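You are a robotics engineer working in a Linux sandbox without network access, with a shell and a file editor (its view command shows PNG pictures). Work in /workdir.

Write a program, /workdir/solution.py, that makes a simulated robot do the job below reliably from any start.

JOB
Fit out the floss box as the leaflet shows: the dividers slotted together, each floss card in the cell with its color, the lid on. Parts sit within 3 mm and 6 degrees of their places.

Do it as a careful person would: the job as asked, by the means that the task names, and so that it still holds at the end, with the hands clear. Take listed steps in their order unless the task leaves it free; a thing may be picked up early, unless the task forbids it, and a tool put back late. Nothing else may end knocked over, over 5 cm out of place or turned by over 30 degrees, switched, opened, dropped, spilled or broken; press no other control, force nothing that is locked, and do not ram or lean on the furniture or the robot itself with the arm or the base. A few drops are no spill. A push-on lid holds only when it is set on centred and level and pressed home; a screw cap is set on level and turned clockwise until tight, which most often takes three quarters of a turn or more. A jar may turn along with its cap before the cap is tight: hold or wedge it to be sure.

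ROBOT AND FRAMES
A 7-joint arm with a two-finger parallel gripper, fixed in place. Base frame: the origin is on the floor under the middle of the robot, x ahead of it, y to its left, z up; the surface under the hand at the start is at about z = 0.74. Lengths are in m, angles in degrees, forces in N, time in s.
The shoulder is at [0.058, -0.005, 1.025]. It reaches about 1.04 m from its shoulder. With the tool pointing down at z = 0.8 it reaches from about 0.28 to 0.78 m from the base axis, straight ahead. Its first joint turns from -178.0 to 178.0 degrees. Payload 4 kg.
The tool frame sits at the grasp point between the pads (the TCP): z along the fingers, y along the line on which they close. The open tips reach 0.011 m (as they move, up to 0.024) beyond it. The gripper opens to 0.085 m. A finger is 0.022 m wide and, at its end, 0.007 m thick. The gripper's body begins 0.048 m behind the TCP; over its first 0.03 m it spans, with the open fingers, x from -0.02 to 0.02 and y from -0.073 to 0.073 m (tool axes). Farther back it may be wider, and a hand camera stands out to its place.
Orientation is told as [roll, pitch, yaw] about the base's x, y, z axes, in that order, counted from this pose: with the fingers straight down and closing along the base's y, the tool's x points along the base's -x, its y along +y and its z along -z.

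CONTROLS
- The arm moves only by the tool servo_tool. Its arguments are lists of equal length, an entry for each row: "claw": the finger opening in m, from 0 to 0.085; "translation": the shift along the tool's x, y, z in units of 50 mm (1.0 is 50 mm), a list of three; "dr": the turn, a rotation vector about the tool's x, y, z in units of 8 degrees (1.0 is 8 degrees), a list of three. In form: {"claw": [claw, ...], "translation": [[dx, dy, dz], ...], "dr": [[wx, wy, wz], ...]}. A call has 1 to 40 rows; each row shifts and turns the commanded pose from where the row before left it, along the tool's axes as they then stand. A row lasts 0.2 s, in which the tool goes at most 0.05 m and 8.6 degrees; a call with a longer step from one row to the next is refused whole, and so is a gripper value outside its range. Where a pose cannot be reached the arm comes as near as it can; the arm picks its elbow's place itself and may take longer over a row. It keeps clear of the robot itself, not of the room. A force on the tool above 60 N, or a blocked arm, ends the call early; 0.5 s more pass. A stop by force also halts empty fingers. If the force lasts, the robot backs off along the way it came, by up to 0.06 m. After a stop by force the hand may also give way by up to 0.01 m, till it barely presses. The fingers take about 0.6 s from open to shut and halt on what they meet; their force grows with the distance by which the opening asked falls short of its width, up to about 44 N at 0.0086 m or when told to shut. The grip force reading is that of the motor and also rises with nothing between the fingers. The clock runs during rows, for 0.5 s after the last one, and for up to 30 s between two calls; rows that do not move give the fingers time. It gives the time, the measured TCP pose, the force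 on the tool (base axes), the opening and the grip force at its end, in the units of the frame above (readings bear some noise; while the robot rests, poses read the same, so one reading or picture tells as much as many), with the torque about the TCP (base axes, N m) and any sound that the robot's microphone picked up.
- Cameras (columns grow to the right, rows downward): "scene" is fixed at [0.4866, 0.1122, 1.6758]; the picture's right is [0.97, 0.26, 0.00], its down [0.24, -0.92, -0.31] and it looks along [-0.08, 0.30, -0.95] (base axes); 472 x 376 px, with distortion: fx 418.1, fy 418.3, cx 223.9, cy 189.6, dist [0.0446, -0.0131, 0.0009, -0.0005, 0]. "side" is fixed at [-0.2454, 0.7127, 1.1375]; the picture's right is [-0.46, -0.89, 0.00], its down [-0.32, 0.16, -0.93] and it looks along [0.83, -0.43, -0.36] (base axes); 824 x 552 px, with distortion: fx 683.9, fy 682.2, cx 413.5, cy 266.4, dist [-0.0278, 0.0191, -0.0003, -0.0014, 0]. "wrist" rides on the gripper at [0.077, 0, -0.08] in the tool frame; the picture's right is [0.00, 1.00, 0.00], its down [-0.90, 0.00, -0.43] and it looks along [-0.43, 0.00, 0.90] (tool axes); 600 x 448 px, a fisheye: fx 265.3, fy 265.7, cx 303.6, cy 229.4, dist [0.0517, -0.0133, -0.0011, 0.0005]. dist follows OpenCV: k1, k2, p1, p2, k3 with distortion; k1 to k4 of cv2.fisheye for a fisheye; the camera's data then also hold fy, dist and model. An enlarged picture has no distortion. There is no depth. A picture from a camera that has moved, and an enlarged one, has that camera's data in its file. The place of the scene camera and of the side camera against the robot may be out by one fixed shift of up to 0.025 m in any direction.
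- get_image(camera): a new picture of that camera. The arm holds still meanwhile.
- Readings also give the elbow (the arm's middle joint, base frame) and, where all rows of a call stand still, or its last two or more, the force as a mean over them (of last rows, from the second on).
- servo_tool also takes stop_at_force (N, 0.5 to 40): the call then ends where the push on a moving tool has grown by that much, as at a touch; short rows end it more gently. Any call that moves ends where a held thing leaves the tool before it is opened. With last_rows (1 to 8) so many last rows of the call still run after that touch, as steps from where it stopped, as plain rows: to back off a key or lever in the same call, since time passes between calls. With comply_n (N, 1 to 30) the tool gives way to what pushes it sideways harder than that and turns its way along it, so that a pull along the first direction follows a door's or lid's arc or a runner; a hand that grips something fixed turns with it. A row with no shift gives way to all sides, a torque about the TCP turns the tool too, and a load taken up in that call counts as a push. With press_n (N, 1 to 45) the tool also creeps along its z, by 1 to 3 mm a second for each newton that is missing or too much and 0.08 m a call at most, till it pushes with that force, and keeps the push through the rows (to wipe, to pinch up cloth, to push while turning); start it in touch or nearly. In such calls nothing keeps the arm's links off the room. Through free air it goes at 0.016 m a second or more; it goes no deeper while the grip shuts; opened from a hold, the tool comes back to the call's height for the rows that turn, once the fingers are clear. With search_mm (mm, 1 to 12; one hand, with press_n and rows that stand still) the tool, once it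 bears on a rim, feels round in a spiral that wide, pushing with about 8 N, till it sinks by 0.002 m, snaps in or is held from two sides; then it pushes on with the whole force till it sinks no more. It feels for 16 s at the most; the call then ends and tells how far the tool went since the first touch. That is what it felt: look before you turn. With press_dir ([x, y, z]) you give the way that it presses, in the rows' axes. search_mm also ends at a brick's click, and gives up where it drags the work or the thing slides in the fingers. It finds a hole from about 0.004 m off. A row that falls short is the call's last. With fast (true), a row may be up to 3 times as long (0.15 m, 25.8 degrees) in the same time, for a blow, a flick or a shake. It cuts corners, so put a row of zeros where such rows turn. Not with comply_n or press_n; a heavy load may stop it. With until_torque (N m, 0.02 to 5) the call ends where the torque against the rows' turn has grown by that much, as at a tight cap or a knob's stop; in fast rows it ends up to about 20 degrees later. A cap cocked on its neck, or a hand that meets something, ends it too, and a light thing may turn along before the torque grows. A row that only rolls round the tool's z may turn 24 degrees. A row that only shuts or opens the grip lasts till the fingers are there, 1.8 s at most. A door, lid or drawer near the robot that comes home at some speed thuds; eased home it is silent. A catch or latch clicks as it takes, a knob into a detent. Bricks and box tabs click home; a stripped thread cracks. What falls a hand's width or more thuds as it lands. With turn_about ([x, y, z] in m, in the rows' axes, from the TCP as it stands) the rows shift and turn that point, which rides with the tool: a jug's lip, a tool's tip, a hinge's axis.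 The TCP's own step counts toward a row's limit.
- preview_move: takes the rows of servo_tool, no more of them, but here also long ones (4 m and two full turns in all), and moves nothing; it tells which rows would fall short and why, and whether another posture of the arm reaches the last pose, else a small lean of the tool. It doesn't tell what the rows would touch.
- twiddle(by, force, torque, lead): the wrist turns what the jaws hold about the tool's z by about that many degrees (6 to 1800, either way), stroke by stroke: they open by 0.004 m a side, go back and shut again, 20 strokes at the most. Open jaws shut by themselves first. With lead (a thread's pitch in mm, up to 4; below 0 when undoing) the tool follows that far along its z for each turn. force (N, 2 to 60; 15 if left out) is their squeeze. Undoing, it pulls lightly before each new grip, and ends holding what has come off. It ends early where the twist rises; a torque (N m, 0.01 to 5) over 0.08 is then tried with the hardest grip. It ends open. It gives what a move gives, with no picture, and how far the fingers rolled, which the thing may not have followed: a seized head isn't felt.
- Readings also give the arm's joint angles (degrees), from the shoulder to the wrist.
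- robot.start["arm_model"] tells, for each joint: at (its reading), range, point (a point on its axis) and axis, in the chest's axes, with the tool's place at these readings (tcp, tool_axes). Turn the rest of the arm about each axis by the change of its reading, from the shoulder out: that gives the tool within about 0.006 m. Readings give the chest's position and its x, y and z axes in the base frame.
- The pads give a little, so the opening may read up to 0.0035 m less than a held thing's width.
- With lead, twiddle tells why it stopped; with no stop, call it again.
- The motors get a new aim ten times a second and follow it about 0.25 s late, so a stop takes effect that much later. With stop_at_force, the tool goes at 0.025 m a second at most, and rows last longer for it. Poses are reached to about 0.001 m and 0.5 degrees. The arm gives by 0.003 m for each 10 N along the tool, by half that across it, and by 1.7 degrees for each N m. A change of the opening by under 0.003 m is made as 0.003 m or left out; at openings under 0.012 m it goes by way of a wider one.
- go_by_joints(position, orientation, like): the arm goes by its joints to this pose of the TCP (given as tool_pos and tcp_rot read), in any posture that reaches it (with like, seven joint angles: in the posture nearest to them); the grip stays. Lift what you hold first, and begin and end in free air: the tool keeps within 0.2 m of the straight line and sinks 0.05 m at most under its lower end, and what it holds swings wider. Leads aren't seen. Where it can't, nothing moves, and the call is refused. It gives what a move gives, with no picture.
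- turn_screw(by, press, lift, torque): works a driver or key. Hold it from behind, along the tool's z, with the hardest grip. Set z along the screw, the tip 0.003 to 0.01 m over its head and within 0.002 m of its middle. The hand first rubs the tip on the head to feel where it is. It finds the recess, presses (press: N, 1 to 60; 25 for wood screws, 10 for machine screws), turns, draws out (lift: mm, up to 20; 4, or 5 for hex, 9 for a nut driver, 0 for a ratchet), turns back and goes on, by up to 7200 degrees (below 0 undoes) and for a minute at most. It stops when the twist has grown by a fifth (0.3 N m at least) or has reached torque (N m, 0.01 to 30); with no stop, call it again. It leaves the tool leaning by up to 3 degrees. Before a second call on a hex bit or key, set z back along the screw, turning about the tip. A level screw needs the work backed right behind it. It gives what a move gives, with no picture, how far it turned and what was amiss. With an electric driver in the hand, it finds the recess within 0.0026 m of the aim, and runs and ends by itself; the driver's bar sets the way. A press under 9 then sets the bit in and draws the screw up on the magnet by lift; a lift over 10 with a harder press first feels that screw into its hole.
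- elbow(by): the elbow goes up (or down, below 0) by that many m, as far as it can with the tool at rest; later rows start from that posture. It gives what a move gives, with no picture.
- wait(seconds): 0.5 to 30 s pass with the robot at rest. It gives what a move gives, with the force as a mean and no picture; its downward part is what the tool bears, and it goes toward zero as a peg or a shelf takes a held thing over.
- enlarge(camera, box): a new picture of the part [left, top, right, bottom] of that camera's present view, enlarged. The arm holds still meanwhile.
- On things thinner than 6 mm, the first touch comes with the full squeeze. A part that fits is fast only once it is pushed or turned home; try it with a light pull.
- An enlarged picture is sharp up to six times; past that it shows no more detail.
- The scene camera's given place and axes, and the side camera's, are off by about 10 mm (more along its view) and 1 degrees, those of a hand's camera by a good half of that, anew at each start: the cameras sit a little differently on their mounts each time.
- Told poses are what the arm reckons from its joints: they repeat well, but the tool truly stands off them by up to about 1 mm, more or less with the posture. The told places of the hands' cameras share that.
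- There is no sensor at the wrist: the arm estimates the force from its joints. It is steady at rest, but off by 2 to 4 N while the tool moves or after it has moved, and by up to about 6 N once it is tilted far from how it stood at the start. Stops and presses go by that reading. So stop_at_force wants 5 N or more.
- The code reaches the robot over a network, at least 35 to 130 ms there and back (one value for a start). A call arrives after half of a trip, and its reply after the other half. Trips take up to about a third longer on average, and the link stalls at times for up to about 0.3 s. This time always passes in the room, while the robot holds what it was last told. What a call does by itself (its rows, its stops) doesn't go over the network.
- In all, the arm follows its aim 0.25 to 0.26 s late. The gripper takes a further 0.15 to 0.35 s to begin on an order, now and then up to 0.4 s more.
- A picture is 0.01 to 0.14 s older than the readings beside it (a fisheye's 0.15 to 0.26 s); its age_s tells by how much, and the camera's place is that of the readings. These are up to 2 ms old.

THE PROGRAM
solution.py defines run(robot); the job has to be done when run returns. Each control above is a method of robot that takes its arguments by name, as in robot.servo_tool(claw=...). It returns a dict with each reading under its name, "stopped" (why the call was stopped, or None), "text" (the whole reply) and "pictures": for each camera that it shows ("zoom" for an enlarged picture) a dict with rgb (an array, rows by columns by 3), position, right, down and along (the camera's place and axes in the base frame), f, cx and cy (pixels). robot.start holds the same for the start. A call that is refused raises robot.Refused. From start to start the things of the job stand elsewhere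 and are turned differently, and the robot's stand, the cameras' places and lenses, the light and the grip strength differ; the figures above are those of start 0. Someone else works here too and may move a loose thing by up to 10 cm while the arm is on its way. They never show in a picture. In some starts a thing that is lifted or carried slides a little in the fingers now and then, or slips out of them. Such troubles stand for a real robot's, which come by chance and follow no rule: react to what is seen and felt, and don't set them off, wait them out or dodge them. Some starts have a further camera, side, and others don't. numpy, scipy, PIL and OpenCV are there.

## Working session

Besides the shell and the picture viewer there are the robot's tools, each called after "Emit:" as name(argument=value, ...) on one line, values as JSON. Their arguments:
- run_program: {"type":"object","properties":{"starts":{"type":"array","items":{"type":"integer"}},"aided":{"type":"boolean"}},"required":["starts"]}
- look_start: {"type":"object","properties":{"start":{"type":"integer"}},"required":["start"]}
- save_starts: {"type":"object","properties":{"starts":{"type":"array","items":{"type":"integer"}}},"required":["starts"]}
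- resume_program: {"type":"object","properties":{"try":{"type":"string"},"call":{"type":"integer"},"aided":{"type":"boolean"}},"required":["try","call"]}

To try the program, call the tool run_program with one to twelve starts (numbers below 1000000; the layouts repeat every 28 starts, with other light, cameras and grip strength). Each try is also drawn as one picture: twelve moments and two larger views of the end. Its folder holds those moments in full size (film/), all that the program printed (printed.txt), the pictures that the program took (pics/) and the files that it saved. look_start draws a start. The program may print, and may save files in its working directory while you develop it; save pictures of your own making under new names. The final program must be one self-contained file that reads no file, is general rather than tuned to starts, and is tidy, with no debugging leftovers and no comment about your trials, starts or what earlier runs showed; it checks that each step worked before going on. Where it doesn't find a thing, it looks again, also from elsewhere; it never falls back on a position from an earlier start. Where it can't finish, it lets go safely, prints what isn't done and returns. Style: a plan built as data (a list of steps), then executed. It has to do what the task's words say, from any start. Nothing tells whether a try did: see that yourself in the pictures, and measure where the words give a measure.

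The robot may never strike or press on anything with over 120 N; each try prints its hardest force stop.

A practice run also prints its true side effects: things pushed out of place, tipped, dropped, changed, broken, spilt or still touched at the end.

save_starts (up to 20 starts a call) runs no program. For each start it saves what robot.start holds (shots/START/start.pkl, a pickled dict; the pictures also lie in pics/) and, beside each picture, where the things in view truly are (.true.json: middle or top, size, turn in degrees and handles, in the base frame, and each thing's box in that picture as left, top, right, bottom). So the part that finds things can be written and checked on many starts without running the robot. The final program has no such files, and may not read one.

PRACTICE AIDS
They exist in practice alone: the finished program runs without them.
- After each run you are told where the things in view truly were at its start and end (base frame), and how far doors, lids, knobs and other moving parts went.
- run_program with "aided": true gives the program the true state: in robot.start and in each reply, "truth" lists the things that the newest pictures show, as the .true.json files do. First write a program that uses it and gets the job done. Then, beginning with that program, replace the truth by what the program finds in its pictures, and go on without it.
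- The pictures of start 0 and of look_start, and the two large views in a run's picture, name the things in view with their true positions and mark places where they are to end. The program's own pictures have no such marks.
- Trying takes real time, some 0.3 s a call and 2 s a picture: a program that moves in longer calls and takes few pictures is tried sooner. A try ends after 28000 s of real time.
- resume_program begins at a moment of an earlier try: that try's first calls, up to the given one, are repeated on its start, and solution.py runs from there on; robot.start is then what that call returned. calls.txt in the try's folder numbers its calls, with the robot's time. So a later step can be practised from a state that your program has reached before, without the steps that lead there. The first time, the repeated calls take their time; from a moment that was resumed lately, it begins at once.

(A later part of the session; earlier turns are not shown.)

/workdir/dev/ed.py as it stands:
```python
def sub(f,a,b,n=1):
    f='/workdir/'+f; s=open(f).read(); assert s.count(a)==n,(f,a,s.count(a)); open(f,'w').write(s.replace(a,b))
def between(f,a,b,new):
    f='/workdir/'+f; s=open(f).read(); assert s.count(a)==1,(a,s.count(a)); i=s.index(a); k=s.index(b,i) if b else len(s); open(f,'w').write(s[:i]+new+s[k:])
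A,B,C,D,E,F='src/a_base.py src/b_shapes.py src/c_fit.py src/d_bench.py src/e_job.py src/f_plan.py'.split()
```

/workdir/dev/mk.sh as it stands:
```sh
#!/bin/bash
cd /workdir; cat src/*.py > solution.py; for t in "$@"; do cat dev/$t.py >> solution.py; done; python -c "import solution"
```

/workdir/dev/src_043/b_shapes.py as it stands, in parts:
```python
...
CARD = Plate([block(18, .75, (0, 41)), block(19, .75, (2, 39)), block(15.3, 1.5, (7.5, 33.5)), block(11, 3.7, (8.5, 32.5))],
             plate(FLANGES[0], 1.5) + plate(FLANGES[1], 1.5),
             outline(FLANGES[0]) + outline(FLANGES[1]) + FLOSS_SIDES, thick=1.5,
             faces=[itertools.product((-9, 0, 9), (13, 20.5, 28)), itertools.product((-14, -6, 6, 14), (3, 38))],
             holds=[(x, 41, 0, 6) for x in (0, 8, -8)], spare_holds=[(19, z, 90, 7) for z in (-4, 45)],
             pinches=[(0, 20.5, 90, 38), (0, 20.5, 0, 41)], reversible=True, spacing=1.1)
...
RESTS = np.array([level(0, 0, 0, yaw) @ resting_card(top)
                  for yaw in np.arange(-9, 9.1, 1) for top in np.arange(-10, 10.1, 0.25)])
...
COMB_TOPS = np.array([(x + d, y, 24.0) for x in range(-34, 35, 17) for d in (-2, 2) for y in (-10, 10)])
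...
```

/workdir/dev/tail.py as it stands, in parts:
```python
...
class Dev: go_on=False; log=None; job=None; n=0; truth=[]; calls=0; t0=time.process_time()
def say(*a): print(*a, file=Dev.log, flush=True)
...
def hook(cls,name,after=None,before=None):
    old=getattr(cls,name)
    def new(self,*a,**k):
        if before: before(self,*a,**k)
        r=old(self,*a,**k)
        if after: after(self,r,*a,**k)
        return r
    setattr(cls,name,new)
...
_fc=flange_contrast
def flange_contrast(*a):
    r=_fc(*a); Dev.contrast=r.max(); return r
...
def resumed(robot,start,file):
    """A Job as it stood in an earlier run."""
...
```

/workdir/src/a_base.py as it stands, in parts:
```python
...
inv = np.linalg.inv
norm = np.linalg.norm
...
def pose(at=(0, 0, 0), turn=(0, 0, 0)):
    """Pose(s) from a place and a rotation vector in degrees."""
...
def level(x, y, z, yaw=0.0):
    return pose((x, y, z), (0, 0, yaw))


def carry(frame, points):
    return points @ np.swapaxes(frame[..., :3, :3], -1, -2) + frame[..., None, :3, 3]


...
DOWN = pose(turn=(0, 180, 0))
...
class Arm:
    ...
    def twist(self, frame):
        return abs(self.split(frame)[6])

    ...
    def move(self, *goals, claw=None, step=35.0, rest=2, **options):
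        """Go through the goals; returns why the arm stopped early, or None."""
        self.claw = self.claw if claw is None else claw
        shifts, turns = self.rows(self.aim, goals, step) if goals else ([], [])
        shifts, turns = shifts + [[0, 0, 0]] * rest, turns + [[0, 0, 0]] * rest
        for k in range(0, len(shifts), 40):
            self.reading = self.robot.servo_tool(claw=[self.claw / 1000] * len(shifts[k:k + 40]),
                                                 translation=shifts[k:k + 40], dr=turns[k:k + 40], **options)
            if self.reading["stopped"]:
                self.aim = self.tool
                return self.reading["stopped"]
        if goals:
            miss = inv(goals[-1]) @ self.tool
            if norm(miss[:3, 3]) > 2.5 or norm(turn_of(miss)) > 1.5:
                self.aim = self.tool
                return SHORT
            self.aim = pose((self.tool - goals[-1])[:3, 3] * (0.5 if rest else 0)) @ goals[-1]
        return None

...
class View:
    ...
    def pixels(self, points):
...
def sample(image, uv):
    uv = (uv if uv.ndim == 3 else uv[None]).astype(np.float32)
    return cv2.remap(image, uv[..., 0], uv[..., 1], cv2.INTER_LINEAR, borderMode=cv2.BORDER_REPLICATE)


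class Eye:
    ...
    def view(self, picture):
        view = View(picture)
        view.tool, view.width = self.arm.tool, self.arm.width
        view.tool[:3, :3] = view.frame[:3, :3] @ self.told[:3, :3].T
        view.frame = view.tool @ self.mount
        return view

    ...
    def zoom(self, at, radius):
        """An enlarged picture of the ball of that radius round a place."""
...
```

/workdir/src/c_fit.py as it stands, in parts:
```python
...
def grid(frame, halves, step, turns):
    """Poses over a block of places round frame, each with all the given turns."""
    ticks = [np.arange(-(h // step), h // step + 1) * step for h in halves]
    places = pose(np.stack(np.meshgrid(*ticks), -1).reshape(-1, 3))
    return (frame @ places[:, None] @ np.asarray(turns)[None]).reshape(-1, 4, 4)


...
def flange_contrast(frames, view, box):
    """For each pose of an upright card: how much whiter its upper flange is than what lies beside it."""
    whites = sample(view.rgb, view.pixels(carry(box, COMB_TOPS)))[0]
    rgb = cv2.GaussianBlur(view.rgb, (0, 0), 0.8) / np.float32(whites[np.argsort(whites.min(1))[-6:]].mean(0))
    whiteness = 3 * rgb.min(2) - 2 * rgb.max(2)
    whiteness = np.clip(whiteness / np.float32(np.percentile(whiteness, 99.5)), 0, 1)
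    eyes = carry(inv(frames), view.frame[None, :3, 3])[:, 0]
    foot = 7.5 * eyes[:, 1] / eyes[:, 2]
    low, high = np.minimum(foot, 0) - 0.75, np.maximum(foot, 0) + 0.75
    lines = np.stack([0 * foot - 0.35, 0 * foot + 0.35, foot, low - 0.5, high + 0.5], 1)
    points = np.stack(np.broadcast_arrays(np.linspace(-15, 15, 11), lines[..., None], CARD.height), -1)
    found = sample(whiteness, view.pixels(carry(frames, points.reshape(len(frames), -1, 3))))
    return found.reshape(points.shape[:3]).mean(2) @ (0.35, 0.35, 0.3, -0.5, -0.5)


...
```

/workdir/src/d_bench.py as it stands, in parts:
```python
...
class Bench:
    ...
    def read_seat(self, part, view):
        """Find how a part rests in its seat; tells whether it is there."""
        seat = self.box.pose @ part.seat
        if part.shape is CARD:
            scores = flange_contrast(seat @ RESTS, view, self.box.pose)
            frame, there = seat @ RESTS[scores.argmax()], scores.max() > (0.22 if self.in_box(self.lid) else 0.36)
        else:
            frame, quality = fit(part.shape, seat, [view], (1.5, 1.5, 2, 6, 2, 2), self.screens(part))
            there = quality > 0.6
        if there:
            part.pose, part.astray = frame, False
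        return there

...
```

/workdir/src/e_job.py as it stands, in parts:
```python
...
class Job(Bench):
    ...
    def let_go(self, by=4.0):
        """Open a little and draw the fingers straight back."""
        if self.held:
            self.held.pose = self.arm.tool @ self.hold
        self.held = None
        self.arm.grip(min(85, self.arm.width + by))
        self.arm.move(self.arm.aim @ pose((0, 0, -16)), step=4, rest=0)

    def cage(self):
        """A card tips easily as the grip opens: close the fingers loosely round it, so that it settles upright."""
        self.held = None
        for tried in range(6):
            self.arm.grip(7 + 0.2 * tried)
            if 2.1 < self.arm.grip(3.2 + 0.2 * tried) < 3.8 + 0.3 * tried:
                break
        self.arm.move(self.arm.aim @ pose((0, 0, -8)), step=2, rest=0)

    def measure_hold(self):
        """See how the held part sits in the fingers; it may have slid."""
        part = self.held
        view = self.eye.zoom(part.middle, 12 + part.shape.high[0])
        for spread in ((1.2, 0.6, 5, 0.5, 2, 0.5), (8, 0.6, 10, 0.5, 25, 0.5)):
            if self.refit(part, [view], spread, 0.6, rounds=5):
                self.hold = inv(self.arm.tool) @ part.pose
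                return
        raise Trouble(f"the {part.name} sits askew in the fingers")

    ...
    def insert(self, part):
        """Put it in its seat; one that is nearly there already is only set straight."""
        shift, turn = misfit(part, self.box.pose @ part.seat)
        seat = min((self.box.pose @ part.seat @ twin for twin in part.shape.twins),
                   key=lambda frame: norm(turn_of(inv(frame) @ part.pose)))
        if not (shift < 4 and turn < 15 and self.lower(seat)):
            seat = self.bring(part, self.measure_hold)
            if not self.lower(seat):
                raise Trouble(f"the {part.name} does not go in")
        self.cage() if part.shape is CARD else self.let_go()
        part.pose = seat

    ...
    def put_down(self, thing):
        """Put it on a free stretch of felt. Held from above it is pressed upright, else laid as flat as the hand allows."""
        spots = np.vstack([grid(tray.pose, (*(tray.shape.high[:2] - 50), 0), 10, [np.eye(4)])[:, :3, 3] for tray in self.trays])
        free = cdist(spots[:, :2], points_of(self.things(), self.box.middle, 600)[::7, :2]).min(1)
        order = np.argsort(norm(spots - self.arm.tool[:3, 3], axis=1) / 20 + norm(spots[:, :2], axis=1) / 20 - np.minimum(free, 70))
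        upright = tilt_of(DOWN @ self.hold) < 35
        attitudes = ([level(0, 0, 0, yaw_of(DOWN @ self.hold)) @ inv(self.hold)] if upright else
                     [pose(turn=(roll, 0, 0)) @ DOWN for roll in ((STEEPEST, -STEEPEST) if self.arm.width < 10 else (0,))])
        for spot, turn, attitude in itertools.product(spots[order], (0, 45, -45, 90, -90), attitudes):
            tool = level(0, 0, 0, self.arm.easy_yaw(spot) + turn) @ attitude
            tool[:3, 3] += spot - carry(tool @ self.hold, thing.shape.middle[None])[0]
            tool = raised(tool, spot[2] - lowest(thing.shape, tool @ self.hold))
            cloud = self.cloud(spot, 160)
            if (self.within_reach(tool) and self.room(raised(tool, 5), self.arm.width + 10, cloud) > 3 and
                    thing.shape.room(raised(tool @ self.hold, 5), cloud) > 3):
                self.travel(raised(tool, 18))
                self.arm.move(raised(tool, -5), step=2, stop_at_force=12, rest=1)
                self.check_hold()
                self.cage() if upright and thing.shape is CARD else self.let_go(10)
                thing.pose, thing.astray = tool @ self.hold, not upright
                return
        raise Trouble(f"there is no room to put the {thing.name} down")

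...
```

Emit:
run_program(starts=[16,11], aided=true)

```text
start 16: the program ran to its end; ended at 1046 s after 724 calls; force stops 0; side effects: none; picture: runs/045_start16/film.png
truly, at the start (base frame, m): floss box middle [0.503, 0.435, 0.758], turned 52.0 degrees; comb strip middle [0.613, 0.13, 0.762], turned 45.0 degrees; comb strip middle [0.643, 0.1, 0.762], turned 45.0 degrees; tab divider middle [0.494, 0.251, 0.769], turned -45.0 degrees; tab divider middle [0.523, 0.221, 0.769], turned -45.0 degrees; tab divider middle [0.553, 0.191, 0.769], turned -45.0 degrees; tab divider middle [0.582, 0.161, 0.769], turned -45.0 degrees; floss card middle [0.337, 0.604, 0.77], turned -45.0 degrees; floss card middle [0.237, 0.569, 0.77], turned -45.0 degrees; floss card middle [0.402, 0.538, 0.77], turned -45.0 degrees; floss card middle [0.272, 0.669, 0.77], turned -45.0 degrees; floss card middle [0.302, 0.504, 0.77], turned -45.0 degrees; floss card middle [0.27, 0.536, 0.77], turned -45.0 degrees; floss card middle [0.369, 0.571, 0.77], turned -45.0 degrees; floss card middle [0.335, 0.471, 0.77], turned -45.0 degrees; floss card middle [0.304, 0.636, 0.77], turned -45.0 degrees
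truly, at the end (base frame, m): floss box middle [0.505, 0.437, 0.758], turned 51.0 degrees; comb strip middle [0.497, 0.442, 0.76], turned 51.0 degrees; comb strip middle [0.513, 0.431, 0.76], turned 51.0 degrees; tab divider middle [0.521, 0.457, 0.767], turned -125.0 degrees; tab divider middle [0.523, 0.221, 0.769], turned -45.0 degrees; tab divider middle [0.553, 0.191, 0.769], turned -45.0 degrees; tab divider middle [0.582, 0.161, 0.769], turned -45.0 degrees; floss card middle [0.337, 0.604, 0.77], turned -45.0 degrees; floss card middle [0.237, 0.569, 0.77], turned -45.0 degrees; floss card middle [0.402, 0.538, 0.77], turned -45.0 degrees; floss card middle [0.272, 0.669, 0.77], turned -45.0 degrees; floss card middle [0.499, 0.481, 0.768], turned -125.0 degrees; floss card middle [0.27, 0.536, 0.77], turned -45.0 degrees; floss card middle [0.369, 0.571, 0.77], turned -45.0 degrees; floss card middle [0.335, 0.471, 0.77], turned -45.0 degrees; floss card middle [0.304, 0.636, 0.77], turned -45.0 degrees

start 11: the program ran to its end; ended at 0 s after 1 calls; force stops 0; side effects: none; picture: runs/045_start11/film.png
truly, at the start (base frame, m): floss box middle [0.607, 0.409, 0.758], turned -25.0 degrees; comb strip middle [0.725, 0.109, 0.762], turned 45.0 degrees; comb strip middle [0.755, 0.08, 0.762], turned 45.0 degrees; tab divider middle [0.605, 0.229, 0.769], turned -45.0 degrees; tab divider middle [0.635, 0.2, 0.769], turned -45.0 degrees; tab divider middle [0.664, 0.17, 0.769], turned -45.0 degrees; tab divider middle [0.694, 0.14, 0.769], turned -45.0 degrees; floss card middle [0.443, 0.568, 0.77], turned -45.0 degrees; floss card middle [0.343, 0.534, 0.77], turned -45.0 degrees; floss card middle [0.508, 0.503,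 0.77], turned -45.0 degrees; floss card middle [0.378, 0.633, 0.77], turned -45.0 degrees; floss card middle [0.408, 0.468, 0.77], turned -45.0 degrees; floss card middle [0.376, 0.501, 0.77], turned -45.0 degrees; floss card middle [0.476, 0.536, 0.77], turned -45.0 degrees; floss card middle [0.441, 0.436, 0.77], turned -45.0 degrees; floss card middle [0.41, 0.601, 0.77], turned -45.0 degrees
truly, at the end (base frame, m): floss box middle [0.607, 0.409, 0.758], turned -25.0 degrees; comb strip middle [0.725, 0.109, 0.762], turned 45.0 degrees; comb strip middle [0.755, 0.08, 0.762], turned 45.0 degrees; tab divider middle [0.605, 0.229, 0.769], turned -45.0 degrees; tab divider middle [0.635, 0.2, 0.769], turned -45.0 degrees; tab divider middle [0.664, 0.17, 0.769], turned -45.0 degrees; tab divider middle [0.694, 0.14, 0.769], turned -45.0 degrees; floss card middle [0.443, 0.568, 0.77], turned -45.0 degrees; floss card middle [0.343, 0.534, 0.77], turned -45.0 degrees; floss card middle [0.508, 0.503, 0.77], turned -45.0 degrees; floss card middle [0.378, 0.633, 0.77], turned -45.0 degrees; floss card middle [0.408, 0.468, 0.77], turned -45.0 degrees; floss card middle [0.376, 0.501, 0.77], turned -45.0 degrees; floss card middle [0.476, 0.536, 0.77], turned -45.0 degrees; floss card middle [0.441, 0.436, 0.77], turned -45.0 degrees; floss card middle [0.41, 0.601, 0.77], turned -45.0 degrees
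```

```bash
cd /workdir; for r in runs/045*; do echo $r; grep -E '^(res|TROUBLE|Trace| UNW)' $r/log.txt; grep -E '^  refit (comb|tab|teal)' $r/log.txt | cut -c1-150 | head -8; done
```

```text
runs/045_start11
 UNWIND [125.2, -43.4, 80.7, 90.8, 43.0, 95.8, 137.4]
Traceback (most recent call last):
runs/045_start16
res A 5 16 d2.9 o3 n1 w2.4 c0+0.1 >0| d2.7 o5 n0 w2.4 c1-0.6 >8!| d2.9 o0 n0 w3.6 c0-0.6 >0| d2.8 o0 n0 w2.8 c0-0.4 >6!| d2.6 o0 n2 w2.8 c0-0.4 >0| d3.1 o3 n2 w3.2 c0-0.6 >0| d3.2 o3 n1 w4.0 c0+0.2 >0| d2.7 o0 n0 w3.6 c0-0.4 >0| d3.5 o4 n1 w2.8 c0-0.6 >0| d3.0 o0 n1 w2.4 c0+0.7 >0| d3.1 o3 n2 w2.8 c0-0.6 >0| d3.6 o0 n0 w3.2 c0-1.3 >4!| d2.9 o4 n1 w2.8 c0-0.6 >6!| d3.2 o0 n2 w2.8 c0-0.6 >0| d2.5 o4 n1 w3.2 c2-0.6 >2| d2.4 o3 n0 w3.6 c3+0.2 >7!|
res B 3 16 d2.9 o0 n1 w2.4 c0-1.3 w6.8 0 >0| d2.5 o0 n0 w3.6 c0-0.6 w7.6 0 >0| d3.0 o0 n0 w3.6 c0-0.6 w7.2 0 >0| d3.2 o0 n0 w3.2 c0-1.2 w8.0 0 >0| d3.0 o4 n0 w3.2 c1-0.4 w6.4 3 >8!| d2.8 o0 n1 w2.4 c0-0.4 w6.8 0 >0| d2.7 o3 n1 w2.4 c0+0.2 w7.2 0 >0| d2.8 o0 n0 w3.6 c0-1.2 w7.6 0 >0| d2.4 o4 n1 w4.0 c0-0.6 w6.4 0 >0| d2.4 o3 n2 w3.2 c2-0.1 w6.4 4 >8!| d2.7 o0 n0 w3.6 c0-0.6 w7.2 0 >0| d3.0 o5 n0 w3.6 c0-1.3 w7.2 0 >0| d2.8 o0 n0 w3.6 c0-0.6 w7.6 0 >0| d2.6 o4 n0 w2.4 c0-0.6 w6.4 0 >0| d2.8 o3 n2 w2.8 c0-1.2 w7.6 0 >0| d2.4 o3 n2 w3.2 c1-1.2 w6.4 4 >6!|
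res C 3 16 d3.1 o2 n0 w3.2 c0-0.6 >6!| d2.7 o0 n2 w3.2 c0+0.2 >0| d3.0 o0 n0 w2.4 c0-1.2 >0| d2.7 o0 n2 w3.2 c0-0.4 >0| d2.4 o3 n0 w2.4 c1-0.4 >0| d2.8 o0 n0 w3.2 c0-0.4 >0| d2.9 o4 n1 w3.6 c1-0.4 >8!| d2.7 o2 n1 w4.0 c0-1.2 >0| d3.1 o4 n0 w2.4 c0+0.1 >0| d2.4 o4 n0 w2.4 c1+0.1 >2| d2.8 o0 n0 w2.8 c0-0.6 >0| d2.6 o0 n2 w3.6 c0-0.6 >0| d2.6 o3 n1 w2.8 c1-1.3 >7!| d2.7 o0 n2 w3.2 c0-0.6 >0| d2.6 o0 n0 w3.6 c0-1.2 >0| d2.8 o3 n0 w3.2 c0-0.6 >0|
res D 7 16 d3.0 o4 n0 w3.2 c0+0.1 >7!| d2.3 o0 n0 w2.8 c0-1.2 >0| d2.5 o4 n1 w2.4 c1-0.4 >8!| d2.1 o0 n0 w3.6 c0-0.4 >0| d2.7 o0 n0 w3.6 c0+0.2 >0| d2.9 o3 n1 w3.2 c1-0.4 >0| d2.9 o3 n0 w2.4 c0-0.4 >0| d2.8 o0 n2 w2.8 c0-1.3 >0| d2.9 o1 n0 w2.8 c0-0.7 >6!| d2.3 o4 n1 w2.4 c2-0.6 >0| d2.3 o0 n2 w2.8 c3-0.6 >10!| d2.5 o4 n2 w4.0 c0-0.6 >0| d2.8 o2 n0 w2.8 c0-1.3 >0| d2.3 o2 n0 w2.4 c1-1.2 >9!| d2.7 o0 n2 w2.8 c0-1.2 >5!| d2.8 o11 n2 w4.0 c10-2.7 >20!|
  refit comb strip v[13, 14] q0.89 True [613.1 130.1 750.3] y-135.3 t0.3 d[ 0.  -0.1 -0.1][0.3 0.  0. ] ERR[0.1 0.1 0.3] ty45.0 tt0
  refit comb strip v[16] q0.88 True [495.1 441.1 778.9] y-128.3 t0.1 d[0.2 0.  1.2][ 0.  -0.   0.1] ERR[0.1 0.1 0.9] ty52.0 tt1
  refit comb strip v[18, 19] q0.85 True [642.4 100.3 750.3] y-135.4 t0.3 d[-0.  -0.3 -0. ][-0.3 -0.   0. ] ERR[-0.6  0.2  0.3] ty45.0 tt0
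  refit comb strip v[21] q0.92 True [511.2 429.2 777.8] y-128.1 t0.2 d[-0.2 -0.  -0.3][ 0.1 -0.3  0.1] ERR[-0.8  0.2 -0.2] ty52.0 tt0
  refit tab divider v[25, 26] q0.87 True [493.9 250.7 750.1] y-135.3 t0.7 d[ 0.2 -0.2  0. ][0.7 0.  0. ] ERR[-0.3 -0.2  0.1] ty-45.0 tt0
  refit tab divider v[28] q0.99 True [519.1 454.6 778.2] y141.7 t0.1 d[-0.1 -0.  -0.3][0.  0.  0.1] ERR[ 0.1 -0.4  0.2] ty-128.0 tt1
  refit teal card v[31, 32] q0.87 True [302.3 503.5 750.4] y-134.9 t0.1 d[ 0.   0.2 -0. ][0.1 0.  0.7] ERR[ 0.2 -0.5  0.9] ty-45.0 tt0
  refit teal card v[34] q0.95 True [499.1 480.9 793.9] y141.5 t0.3 d[-0.  -0.1 -0.1][-0.1 -0.   0. ] ERR[-0.  -0.1  0.4] ty-128.0 tt0
```

```bash
cd /workdir; tail -12 runs/045_start11/log.txt | cut -c1-200; grep -E '^===' runs/045_start16/log.txt; grep -n 'settled teal' runs/045_start16/log.txt; grep -A3 'settled teal' runs/045_start16/log.txt | tail -4 | cut -c1-80; ls runs/045_start16/s*.pkl; tail -3 runs/045_start16/calls.txt | cut -c1-300
```

```text
                   ~~~~~~~~~~~~~~~~~~~~~^^^^^^^^^^^^^^^^^^^^^^^^^^^^^^^^^^^^^^^^^^^^^^^^^
                                         translation=shifts[k:k + 40], dr=turns[k:k + 40], **options)
                                         ^^^^^^^^^^^^^^^^^^^^^^^^^^^^^^^^^^^^^^^^^^^^^^^^^^^^^^^^^^^^
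  File "solution.py", line 1707, in f
    r=getattr(s._r,n)(**k); Dev.calls+=1
           ~~~~~~~~~~~~^^
Refused: 0.0851 is not a number from 0 to 0.085

=== comb strip call 28 cpu 9
=== comb strip call 46 cpu 11
=== tab divider call 68 cpu 14
=== teal card call 88 cpu 16
173: settled teal card False [0. 0.]
178: settled teal card True [0. 0.]
 settled teal card True [0. 0.]
    move c116 t190.7 [498.5 481.6 822.2] [  0.   -0.3   0.  -86.5] e[-0.1  0.2  
    move c117 t192.3 [498.7 481.3 807.5] [  0.   -0.3   0.  -86.5] e[ 0.1 -0.1 -
    move c118 t193.7 [498.7 481.4 807.7] [  0.   -0.3   0.  -86.5] e w1.6 j[ 31 
runs/045_start16/s28.pkl
runs/045_start16/s46.pkl
runs/045_start16/s68.pkl
runs/045_start16/s88.pkl
722 1042.5 s servo_tool
723 1043.9 s servo_tool
724 1045.5 s servo_tool
```

```bash
cd /workdir; cat > dev/w3.py <<'E'
exec(open('/workdir/dev/ed.py').read())
sub(A,'self.claw = self.claw if claw is None else claw','self.claw = np.clip(self.claw if claw is None else claw, 0, 85)')
sub(E,'self.arm.grip(min(85, self.arm.width + by))','self.arm.grip(self.arm.width + by)')
between(C,'def flange_contrast','    whiteness = 3','''def flange_contrast(frames, view, white):
    """For each pose of an upright card: how much whiter its upper flange is than what lies beside it."""
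    rgb = cv2.GaussianBlur(view.rgb, (0, 0), 0.8) / np.float32(white)
''')
sub(D,'''            scores = flange_contrast(seat @ RESTS, view, self.box.pose)
''','''            whites = sample(view.rgb, view.pixels(carry(self.box.pose, COMB_TOPS)))[0]
            scores = flange_contrast(seat @ RESTS, view, whites[np.argsort(whites.min(1))[-6:]].mean(0))
''')
between(E,'    def cage(self):','    def measure_hold','''    def tipped_to(self, card):
        """Look between the open fingers: the side of the one on which the card leans, or 0."""
        upright = level(*card.middle - (0, 0, CARD.height / 2), np.degrees(np.arctan2(*card.pose[1::-1, 0])))
        frames = grid(upright, (0, 6, 0), 0.2, [level(0, 0, 0, yaw) for yaw in range(-6, 7)])
        best = frames[flange_contrast(frames, self.eye.zoom(card.middle, 30), card.colours[1]).argmax()]
        ends = carry(inv(self.arm.tool) @ best, np.array([(x, 0, CARD.height) for x in (-11, 11)]))[:, 1]
        return np.sign(ends.sum()) * (abs(ends).max() > self.arm.width / 2 - 1.5)

    def let_stand(self, place):
        """Let go of a card. It may tip as the grip opens; the finger on which it then leans eases it upright."""
        card, self.held = self.held, None
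        card.pose, middle, foot = place, self.arm.aim, 0.0
        self.arm.grip(7)
        for tried in range(8):
            side = self.tipped_to(card)
            if not side:
                break
            foot = np.clip(foot - 0.5 * side * bool(tried), -1.5, 1.5)
            push = foot - side * (self.arm.width - CARD.thick) / 2
            self.arm.move(middle @ pose((0, push, 0)), middle @ pose((0, foot, 0)), step=0.5, rest=1)
        self.arm.move(self.arm.aim @ pose((0, 0, -8)), step=2, rest=0)

''')
sub(E,'self.cage() if part.shape is CARD else self.let_go()','self.let_stand(seat) if part.shape is CARD else self.let_go()')
sub(E,'self.cage() if upright and thing.shape is CARD else self.let_go(10)','self.let_stand(tool @ self.hold) if upright and thing.shape is CARD else self.let_go(10)')
E
python dev/w3.py; cat >> dev/tail.py <<'E'
def on_tipped(j,r,c):
    t=[x for x in Dev.truth if x['name']=='floss card' and norm(np.multiply(x['centre'],1000)-c.middle)<8]
    Dev.tip=f"{r:+.0f}/{Dev.contrast:.2f}/{t[0]['tilt'] if t else '?'}"; say('  tipped',c.name,Dev.tip,f'w{j.arm.width:.1f} v{Dev.n}')
hook(Job,'tipped_to',on_tipped)
E
cat > dev/x8.py <<'E'
def run(robot):
    j=resumed(robot,16,'045_start16/s88.pkl'); a=j.arm; out=[]; tips=[]
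    hook(Job,'tipped_to',lambda j,r,c:tips.append(Dev.tip))
    try:
        c=[p for p in j.parts if p.name=='teal card'][0]; c.pose=j.box.pose@c.seat
        def tt():
            t=min((x for x in Dev.truth if x['name']=='floss card'),key=lambda x:norm(np.multiply(x['centre'],1000)-c.middle))
            return t['tilt'],carry(inv(j.box.pose@c.seat),np.multiply([t['centre']],1000))[0][1]
        S=min((j.box.pose@c.seat@t for t in CARD.twins[:2]),key=lambda S:a.twist(S@DOWN))
        at=lambda depth:S@pose((0,0,41-depth+24))@DOWN
        for k in range(30):
            grip=3.6 if k%3==2 else 6
            a.move(at(grip),step=5,claw=18,rest=1); a.grip(0)
            a.move(at(-1),step=4,rest=0); a.move(at(2.8),step=1,stop_at_force=7,rest=1); d=(at(0)-a.tool)[2,3]
            if a.width<.7: continue
            j.held=c; tips.clear(); j.let_stand(S); a.move(rest=1)
            t4=tt(); say('res',f'd{d:.1f}',*tips,f'> {t4[0]} {t4[1]:+.1f}{"!"*(t4[0]>2)}')
    except Exception: say(traceback.format_exc())
E
dev/mk.sh tail x8
```

```text
(no output)
```

Emit:
resume_program(try="045_start16", call=116, aided=true)

```text
start 16: the program ran to its end; ended at 578 s after 309 calls; force stops 0; side effects: none; picture: runs/046_start16/film.png
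truly, at the start (base frame, m): floss box middle [0.503, 0.435, 0.758], turned 52.0 degrees; comb strip middle [0.613, 0.13, 0.762], turned 45.0 degrees; comb strip middle [0.643, 0.1, 0.762], turned 45.0 degrees; tab divider middle [0.494, 0.251, 0.769], turned -45.0 degrees; tab divider middle [0.523, 0.221, 0.769], turned -45.0 degrees; tab divider middle [0.553, 0.191, 0.769], turned -45.0 degrees; tab divider middle [0.582, 0.161, 0.769], turned -45.0 degrees; floss card middle [0.337, 0.604, 0.77], turned -45.0 degrees; floss card middle [0.237, 0.569, 0.77], turned -45.0 degrees; floss card middle [0.402, 0.538, 0.77], turned -45.0 degrees; floss card middle [0.272, 0.669, 0.77], turned -45.0 degrees; floss card middle [0.302, 0.504, 0.77], turned -45.0 degrees; floss card middle [0.27, 0.536, 0.77], turned -45.0 degrees; floss card middle [0.369, 0.571, 0.77], turned -45.0 degrees; floss card middle [0.335, 0.471, 0.77], turned -45.0 degrees; floss card middle [0.304, 0.636, 0.77], turned -45.0 degrees
truly, at the end (base frame, m): floss box middle [0.505, 0.434, 0.758], turned 50.0 degrees; comb strip middle [0.498, 0.44, 0.76], turned 50.0 degrees; comb strip middle [0.513, 0.427, 0.76], turned 50.0 degrees; tab divider middle [0.522, 0.453, 0.767], turned -129.0 degrees; tab divider middle [0.523, 0.221, 0.769], turned -45.0 degrees; tab divider middle [0.553, 0.191, 0.769], turned -45.0 degrees; tab divider middle [0.582, 0.161, 0.769], turned -45.0 degrees; floss card middle [0.337, 0.604, 0.77], turned -45.0 degrees; floss card middle [0.237, 0.569, 0.77], turned -45.0 degrees; floss card middle [0.402, 0.538, 0.77], turned -45.0 degrees; floss card middle [0.272, 0.669, 0.77], turned -45.0 degrees; floss card middle [0.501, 0.478, 0.769], turned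 -128.0 degrees; floss card middle [0.27, 0.536, 0.77], turned -45.0 degrees; floss card middle [0.369, 0.571, 0.77], turned -45.0 degrees; floss card middle [0.335, 0.471, 0.77], turned -45.0 degrees; floss card middle [0.304, 0.636, 0.77], turned -45.0 degrees
```

```bash
cd /workdir; grep -E '^(res|TROUBLE|Trace| UNW|[A-Za-z]*Error)' runs/046*/log.txt
```

```text
res d2.9 -0/0.43/0 > 0 -0.0
res d2.5 -1/0.42/4 +0/0.45/0 > 0 -0.0
res d2.4 -1/0.39/3 +1/0.31/3 -1/0.41/2 +1/0.33/3 -1/0.37/4 +1/0.33/4 +0/0.42/2 > 2 -1.4
res d3.2 +1/0.31/3 -1/0.37/4 +1/0.32/4 -1/0.39/3 +1/0.29/4 -1/0.37/3 +1/0.31/4 -0/0.44/3 > 6 -2.8!
res d2.7 +0/0.45/0 > 0 +0.1
res d2.7 +1/0.34/4 +1/0.33/3 -1/0.39/3 +1/0.32/4 -1/0.39/3 -0/0.47/0 > 0 -0.7
res d3.2 -0/0.47/0 > 0 -0.7
res d3.1 -0/0.39/0 > 0 -1.3
res d2.6 -1/0.34/0 +1/0.22/6 +1/0.23/6 -0/0.36/3 > 10 +1.7!
res d2.8 -0/0.38/0 > 0 -1.1
res d3.3 -0/0.34/0 > 0 -1.1
res d2.2 -0/0.35/0 > 0 -1.1
res d2.4 -1/0.32/2 -0/0.38/0 > 0 -1.7
res d2.8 +1/0.29/3 +0/0.35/3 > 3 +0.5!
res d2.6 +0/0.33/4 > 4 +0.5!
res d2.8 -0/0.34/0 > 0 +0.3
res d2.3 -0/0.35/0 > 0 -0.3
res d2.6 -0/0.38/0 > 0 -0.3
res d2.4 +0/0.39/0 > 0 +0.5
res d3.0 +0/0.41/0 > 0 -0.3
res d2.0 +0/0.37/0 > 0 -0.3
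res d2.6 -0/0.41/0 > 0 -0.3
res d2.3 +0/0.38/0 > 0 -0.3
res d3.0 +0/0.34/0 > 0 -0.3
res d2.7 -1/0.30/5 +0/0.37/0 > 0 +0.3
res d2.3 -0/0.36/0 > 0 +0.3
res d2.2 +0/0.35/0 > 0 +1.1
res d2.4 -1/0.36/4 -1/0.36/4 -1/0.35/4 -1/0.34/3 -1/0.33/4 -1/0.34/2 -1/0.35/3 -1/0.34/3 > 0 +1.1
res d2.8 +0/0.38/0 > 0 +0.5
res d2.5 -1/0.36/6 -1/0.33/5 +0/0.39/2 > 2 +1.1
```

```bash
cd /workdir; wc -l src/*.py; cat dev/mk.sh; cat src/a_base.py
```

```text
  293 src/a_base.py
  204 src/b_shapes.py
  339 src/c_fit.py
  349 src/d_bench.py
  470 src/e_job.py
   25 src/f_plan.py
 1680 total
#!/bin/bash
cd /workdir; cat src/*.py > solution.py; for t in "$@"; do cat dev/$t.py >> solution.py; done; python -c "import solution"
"""Fit out the floss box: comb strips, tab dividers, floss cards, lid.

Lengths are in mm and angles in degrees; a pose is a 4 x 4 matrix in the base frame.
"""
import copy
import functools
import itertools

import cv2
import numpy as np
from scipy.optimize import least_squares, linear_sum_assignment
from scipy.spatial import KDTree
from scipy.spatial.distance import cdist
from scipy.spatial.transform import Rotation

inv = np.linalg.inv
norm = np.linalg.norm


class Trouble(Exception):
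    """Something did not go as intended."""


# ---------------------------------------------------------------- poses

def pose(at=(0, 0, 0), turn=(0, 0, 0)):
    """Pose(s) from a place and a rotation vector in degrees."""
    at, turn = np.broadcast_arrays(np.asarray(at, float), np.asarray(turn, float))
    out = np.zeros(at.shape[:-1] + (4, 4))
    out[..., :3, :3] = Rotation.from_rotvec(np.radians(turn)).as_matrix()
    out[..., :3, 3] = at
    out[..., 3, 3] = 1
    return out


def level(x, y, z, yaw=0.0):
    return pose((x, y, z), (0, 0, yaw))


def carry(frame, points):
    return points @ np.swapaxes(frame[..., :3, :3], -1, -2) + frame[..., None, :3, 3]


def turn_of(frame):
    return np.degrees(Rotation.from_matrix(frame[..., :3, :3]).as_rotvec())


def yaw_of(frame):
    return np.degrees(np.arctan2(frame[1, 0] - frame[0, 1], frame[0, 0] + frame[1, 1]))


def tilt_of(frame):
    return np.degrees(np.arccos(np.clip(frame[..., 2, 2], -1, 1)))


def raised(frame, by):
    return level(0, 0, by) @ frame


def wrap(angle, middle=0.0, period=360.0):
    return (angle - middle + period / 2) % period - period / 2 + middle


DOWN = pose(turn=(0, 180, 0))
HALF_TURN = level(0, 0, 0, 180)


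# ---------------------------------------------------------------- arm

SHORT = "it fell short"


class Arm:
    """Straight moves of the tool, in poses."""

    def __init__(self, robot):
        self.robot = robot
        self.reading = robot.start
        self.aim = self.tool
        self.claw, self.stuck = self.width, False
        model = robot.start["arm_model"]
        shoulder, elbow, wrist = 1000 * np.array(model["point"])[[1, 3, 5]]
        self.shoulder = shoulder + np.multiply(robot.start["chest position"], 1000)
        self.links = norm(elbow - shoulder), norm(wrist - elbow)
        self.hand = norm(np.multiply(model["tcp"], 1000) - wrist)

    @property
    def tool(self):
        frame = level(*np.multiply(self.reading["tool_pos"], 1000))
        frame[:3, :3] = Rotation.from_euler("xyz", self.reading["tcp_rot"], degrees=True).as_matrix()
        return frame @ DOWN

    @property
    def width(self):
        return 1000 * self.reading["gripper_width"]

    def easy_yaw(self, at):
        """The yaw at which the last joint is in the middle of its range: camera away from the robot."""
        return np.degrees(np.arctan2(at[1] - self.shoulder[1], at[0] - self.shoulder[0])) - 180

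    def twist(self, frame):
        return abs(self.split(frame)[6])

    def reaches(self, frame):
        """Whether the joints stay clear of their stops, with the elbow up and the wrist bent down."""
        (upper, fore), (x, y, z) = self.links, frame[:3, 3] - self.hand * frame[:3, 2] - self.shoulder
        span = norm((x, y, z))
        if not 265 < span < upper + fore - 12:
            return False
        dip = np.arccos((fore ** 2 + span ** 2 - upper ** 2) / (2 * fore * span)) - np.arcsin(z / span)
        forearm = level(0, 0, 0, np.degrees(np.arctan2(y, x))) @ pose(turn=(0, np.degrees(dip), 0))
        along, _, above = frame[:3, 2] @ forearm[:3, :3]
        return along > -0.1 and above < -0.15

    def split(self, frame):
        """A tool pose as place, lean from the vertical and wrist turn from the easy yaw."""
        axis = np.cross((0, 0, -1), frame[:3, 2])
        lean = axis / max(norm(axis), 1e-9) * (180 - tilt_of(frame))
        yaw = yaw_of(pose(turn=-lean) @ frame @ DOWN)
        return np.r_[frame[:3, 3], lean, wrap(yaw - self.easy_yaw(frame[:3, 3]))]

    def join(self, parts):
        return pose(parts[:3], parts[3:6]) @ level(0, 0, 0, parts[6] + self.easy_yaw(parts[:3])) @ DOWN

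    def between(self, start, goal, step):
        """The poses after start on the straight way to the goal."""
        a, b = self.split(start), self.split(goal)
        turning = norm(b[3:6] - a[3:6]) + abs(b[6] - a[6]) + norm(b[:2] - a[:2]) / 8
        count = int(np.ceil(max(1, norm(b[:3] - a[:3]) / step, turning / min(7.5, 1.5 * step))))
        return [self.join(a + (b - a) * (k + 1) / count) for k in range(count)]

    def rows(self, start, goals, step):
        frames = [start]
        for goal in goals:
            frames += self.between(frames[-1], goal, step)
        steps = inv(np.array(frames[:-1])) @ np.array(frames[1:])
        return (steps[:, :3, 3] / 50).tolist(), (turn_of(steps) / 8).tolist()

    def move(self, *goals, claw=None, step=35.0, rest=2, **options):
        """Go through the goals; returns why the arm stopped early, or None."""
        self.claw = np.clip(self.claw if claw is None else claw, 0, 85)
        shifts, turns = self.rows(self.aim, goals, step) if goals else ([], [])
        shifts, turns = shifts + [[0, 0, 0]] * rest, turns + [[0, 0, 0]] * rest
        for k in range(0, len(shifts), 40):
            self.reading = self.robot.servo_tool(claw=[self.claw / 1000] * len(shifts[k:k + 40]),
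                                                 translation=shifts[k:k + 40], dr=turns[k:k + 40], **options)
            if self.reading["stopped"]:
                self.aim = self.tool
                return self.reading["stopped"]
        if goals:
            miss = inv(goals[-1]) @ self.tool
            if norm(miss[:3, 3]) > 2.5 or norm(turn_of(miss)) > 1.5:
                self.aim = self.tool
                return SHORT
            self.aim = pose((self.tool - goals[-1])[:3, 3] * (0.5 if rest else 0)) @ goals[-1]
        return None

    def wound_up(self):
        """Whether the arm has strayed from its usual posture."""
        _, _, swivel, _, roll, bend, _ = self.reading["joint angles"]
        return self.stuck or abs(swivel) > 50 or abs(roll) > 110 or bend < 0

    def unwind(self, height):
        """Rise to a height with the tool upright, and go into the usual posture by the joints."""
        self.move(raised(self.aim, np.clip(height - self.aim[2, 3], 0, 40)), step=15, rest=0)
        self.move(level(*self.aim[:2, 3], max(height, self.aim[2, 3]), yaw_of(self.aim @ DOWN)) @ DOWN)
        if self.tool[2, 3] > height - 60:
            at = np.r_[450 * self.aim[:2, 3] / norm(self.aim[:2, 3]), height]
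            yaw = self.easy_yaw(at)
            self.reading = self.robot.go_by_joints(position=(at / 1000).tolist(), orientation=[0, 0, wrap(yaw)],
                                                   like=[wrap(yaw + 180), 30, 0, 90, 0, 60, 0])
            self.aim, self.stuck = self.tool, False

    def grip(self, claw):
        self.move(claw=claw, rest=1)
        return self.width


# ---------------------------------------------------------------- pictures

WAYS = 12


class View:
    """A picture with the pose of its camera."""

    def __init__(self, picture):
        self.rgb = picture["rgb"]
        self.lens = {key: value for key, value in picture.items() if key != "rgb"}
        self.frame = level(*np.multiply(picture["position"], 1000))
        axes = np.column_stack([picture["right"], picture["down"], picture["along"]])
        self.frame[:3, :3] = Rotation.from_matrix(axes).as_matrix()
        self.cache = {}

    def pixels(self, points):
        lens = self.lens
        x, y, z = np.moveaxis((points - self.frame[:3, 3]) @ self.frame[:3, :3], -1, 0)
        if lens.get("model") == "fisheye":
            off = np.hypot(x, y) + 1e-9
            angle = np.arctan2(off, z)
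            gain = angle * np.polyval(np.r_[lens["dist"][::-1], 1], angle ** 2) / off
        else:
            gain = 1 / np.maximum(z, 1e-3)
            if "dist" in lens:
                square = np.minimum((x * x + y * y) * gain ** 2, 2)
                gain = gain * (1 + lens["dist"][0] * square + lens["dist"][1] * square ** 2)
        return np.stack([lens["f"] * x * gain + lens["cx"], lens.get("fy", lens["f"]) * y * gain + lens["cy"]], -1)

    def plan(self, middle, half, grain):
        """The picture laid onto the level plane through middle; also gives each cell's place."""
        ticks = np.arange(-half, half + 1, grain)
        places = np.stack(np.broadcast_arrays(ticks[None], ticks[:, None], 0.0), -1) + middle
        uv = self.pixels(places).astype(np.float32)
        return cv2.remap(self.rgb, uv[..., 0], uv[..., 1], cv2.INTER_LINEAR), places

    def grain(self, at):
        """The width of a pixel at a place."""
        return abs((at - self.frame[:3, 3]) @ self.frame[:3, 2]) / self.lens["f"]

    def shows(self, uv, margin=4):
        return ((uv > margin) & (uv < np.array(self.rgb.shape[1::-1]) - 1 - margin)).all(-1)

    def tones(self, faint):
        """The picture over its local brightness; for the clear lid its violet tinge is brought out."""
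        if faint not in self.cache:
            tones = cv2.GaussianBlur(self.rgb.astype(np.float32), (0, 0), 1.5 if faint else 0.8)
            tones /= cv2.GaussianBlur(tones.mean(2), (0, 0), 20)[..., None] + 25
            self.cache[faint] = tones @ np.float32([[.7, 2.5, 0], [.7, -5, 0], [.7, 2.5, 0]]) if faint else tones
        return self.cache[faint]

    def edges(self, faint, slack):
        """For each of WAYS directions: how strong an edge of that direction lies within slack pixels, if any."""
        if (faint, None) not in self.cache:
            dx, dy = (cv2.Sobel(self.tones(faint), cv2.CV_32F, *d) / 8 for d in ((1, 0), (0, 1)))
            xx, yy, xy = (dx * dx).sum(2), (dy * dy).sum(2), (dx * dy).sum(2)
            angle, size = np.arctan2(2 * xy, xx - yy) / 2, np.sqrt(xx + yy)
            ridge = cv2.Canny(*((5000 * size * f(angle)).astype(np.int16) for f in (np.cos, np.sin)), 60, 100,
                              L2gradient=True) > 0
            rows, columns = np.nonzero(ridge)
            off = wrap(np.degrees(angle[ridge]) - 180 / WAYS * np.arange(WAYS)[:, None], period=180)
            maps = np.zeros((WAYS,) + ridge.shape, np.uint8)
            maps[:, rows, columns] = 255 * size[ridge] / (size[ridge] + 0.03) * np.clip(1.6 - abs(off) / 18, 0, 1)
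            self.cache[faint, None] = maps
        if (faint, slack) not in self.cache:
            disc = cv2.getStructuringElement(cv2.MORPH_ELLIPSE, (2 * slack + 1,) * 2)
            self.cache[faint, slack] = np.array([cv2.GaussianBlur(cv2.dilate(m, disc), (0, 0), 0.3 + 0.6 * slack)
                                                 for m in self.cache[faint, None]])
        return self.cache[faint, slack]


def sample(image, uv):
    uv = (uv if uv.ndim == 3 else uv[None]).astype(np.float32)
    return cv2.remap(image, uv[..., 0], uv[..., 1], cv2.INTER_LINEAR, borderMode=cv2.BORDER_REPLICATE)


class Eye:
    """The wrist camera. Its mount is corrected once it has been measured."""

    def __init__(self, arm):
        self.arm = arm
        self.lens = View(arm.robot.start["pictures"]["wrist"])
        self.told = inv(arm.tool) @ self.lens.frame
        self.mount = self.told.copy()

    def view(self, picture):
        view = View(picture)
        view.tool, view.width = self.arm.tool, self.arm.width
        view.tool[:3, :3] = view.frame[:3, :3] @ self.told[:3, :3].T
        view.frame = view.tool @ self.mount
        return view

    def wide(self):
        return self.view(self.arm.robot.get_image(camera="wrist")["pictures"]["wrist"])

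    def zoom(self, at, radius):
        """An enlarged picture of the ball of that radius round a place."""
        self.lens.frame = self.arm.tool @ self.mount
        rows, columns = self.lens.rgb.shape[:2]
        half = np.clip(self.lens.lens["f"] * np.arctan(radius / norm(at - self.lens.frame[:3, 3])), 45, 150)
        u, v = np.clip(self.lens.pixels(np.asarray(at, float)), half, (columns - half, rows - half))
        box = [int(round(c)) for c in (u - half, v - half, u + half, v + half)]
        return self.view(self.arm.robot.enlarge(camera="wrist", box=box)["pictures"]["zoom"])

    def stand(self, at, distance, turn=0.0, lean=25.0, swing=0.0, ahead=12.0):
        """A reachable tool pose that shows a place from that distance, ahead of the picture's middle."""
        for extra in sorted(range(-40, 60, 4), key=abs):
            frame = level(*at, self.arm.easy_yaw(at)) @ pose(turn=(0, lean + extra, 0)) @ pose(turn=(swing, 0, 0))
            camera = frame @ level(0, 0, 0, turn) @ DOWN @ pose(turn=turn_of(self.mount))
            sight = camera[:3, :3] @ (0, -np.sin(np.radians(ahead)), np.cos(np.radians(ahead)))
            camera[:3, 3] -= distance * sight
            if self.arm.reaches(camera @ inv(self.mount)):
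                break
        return camera @ inv(self.mount)
```

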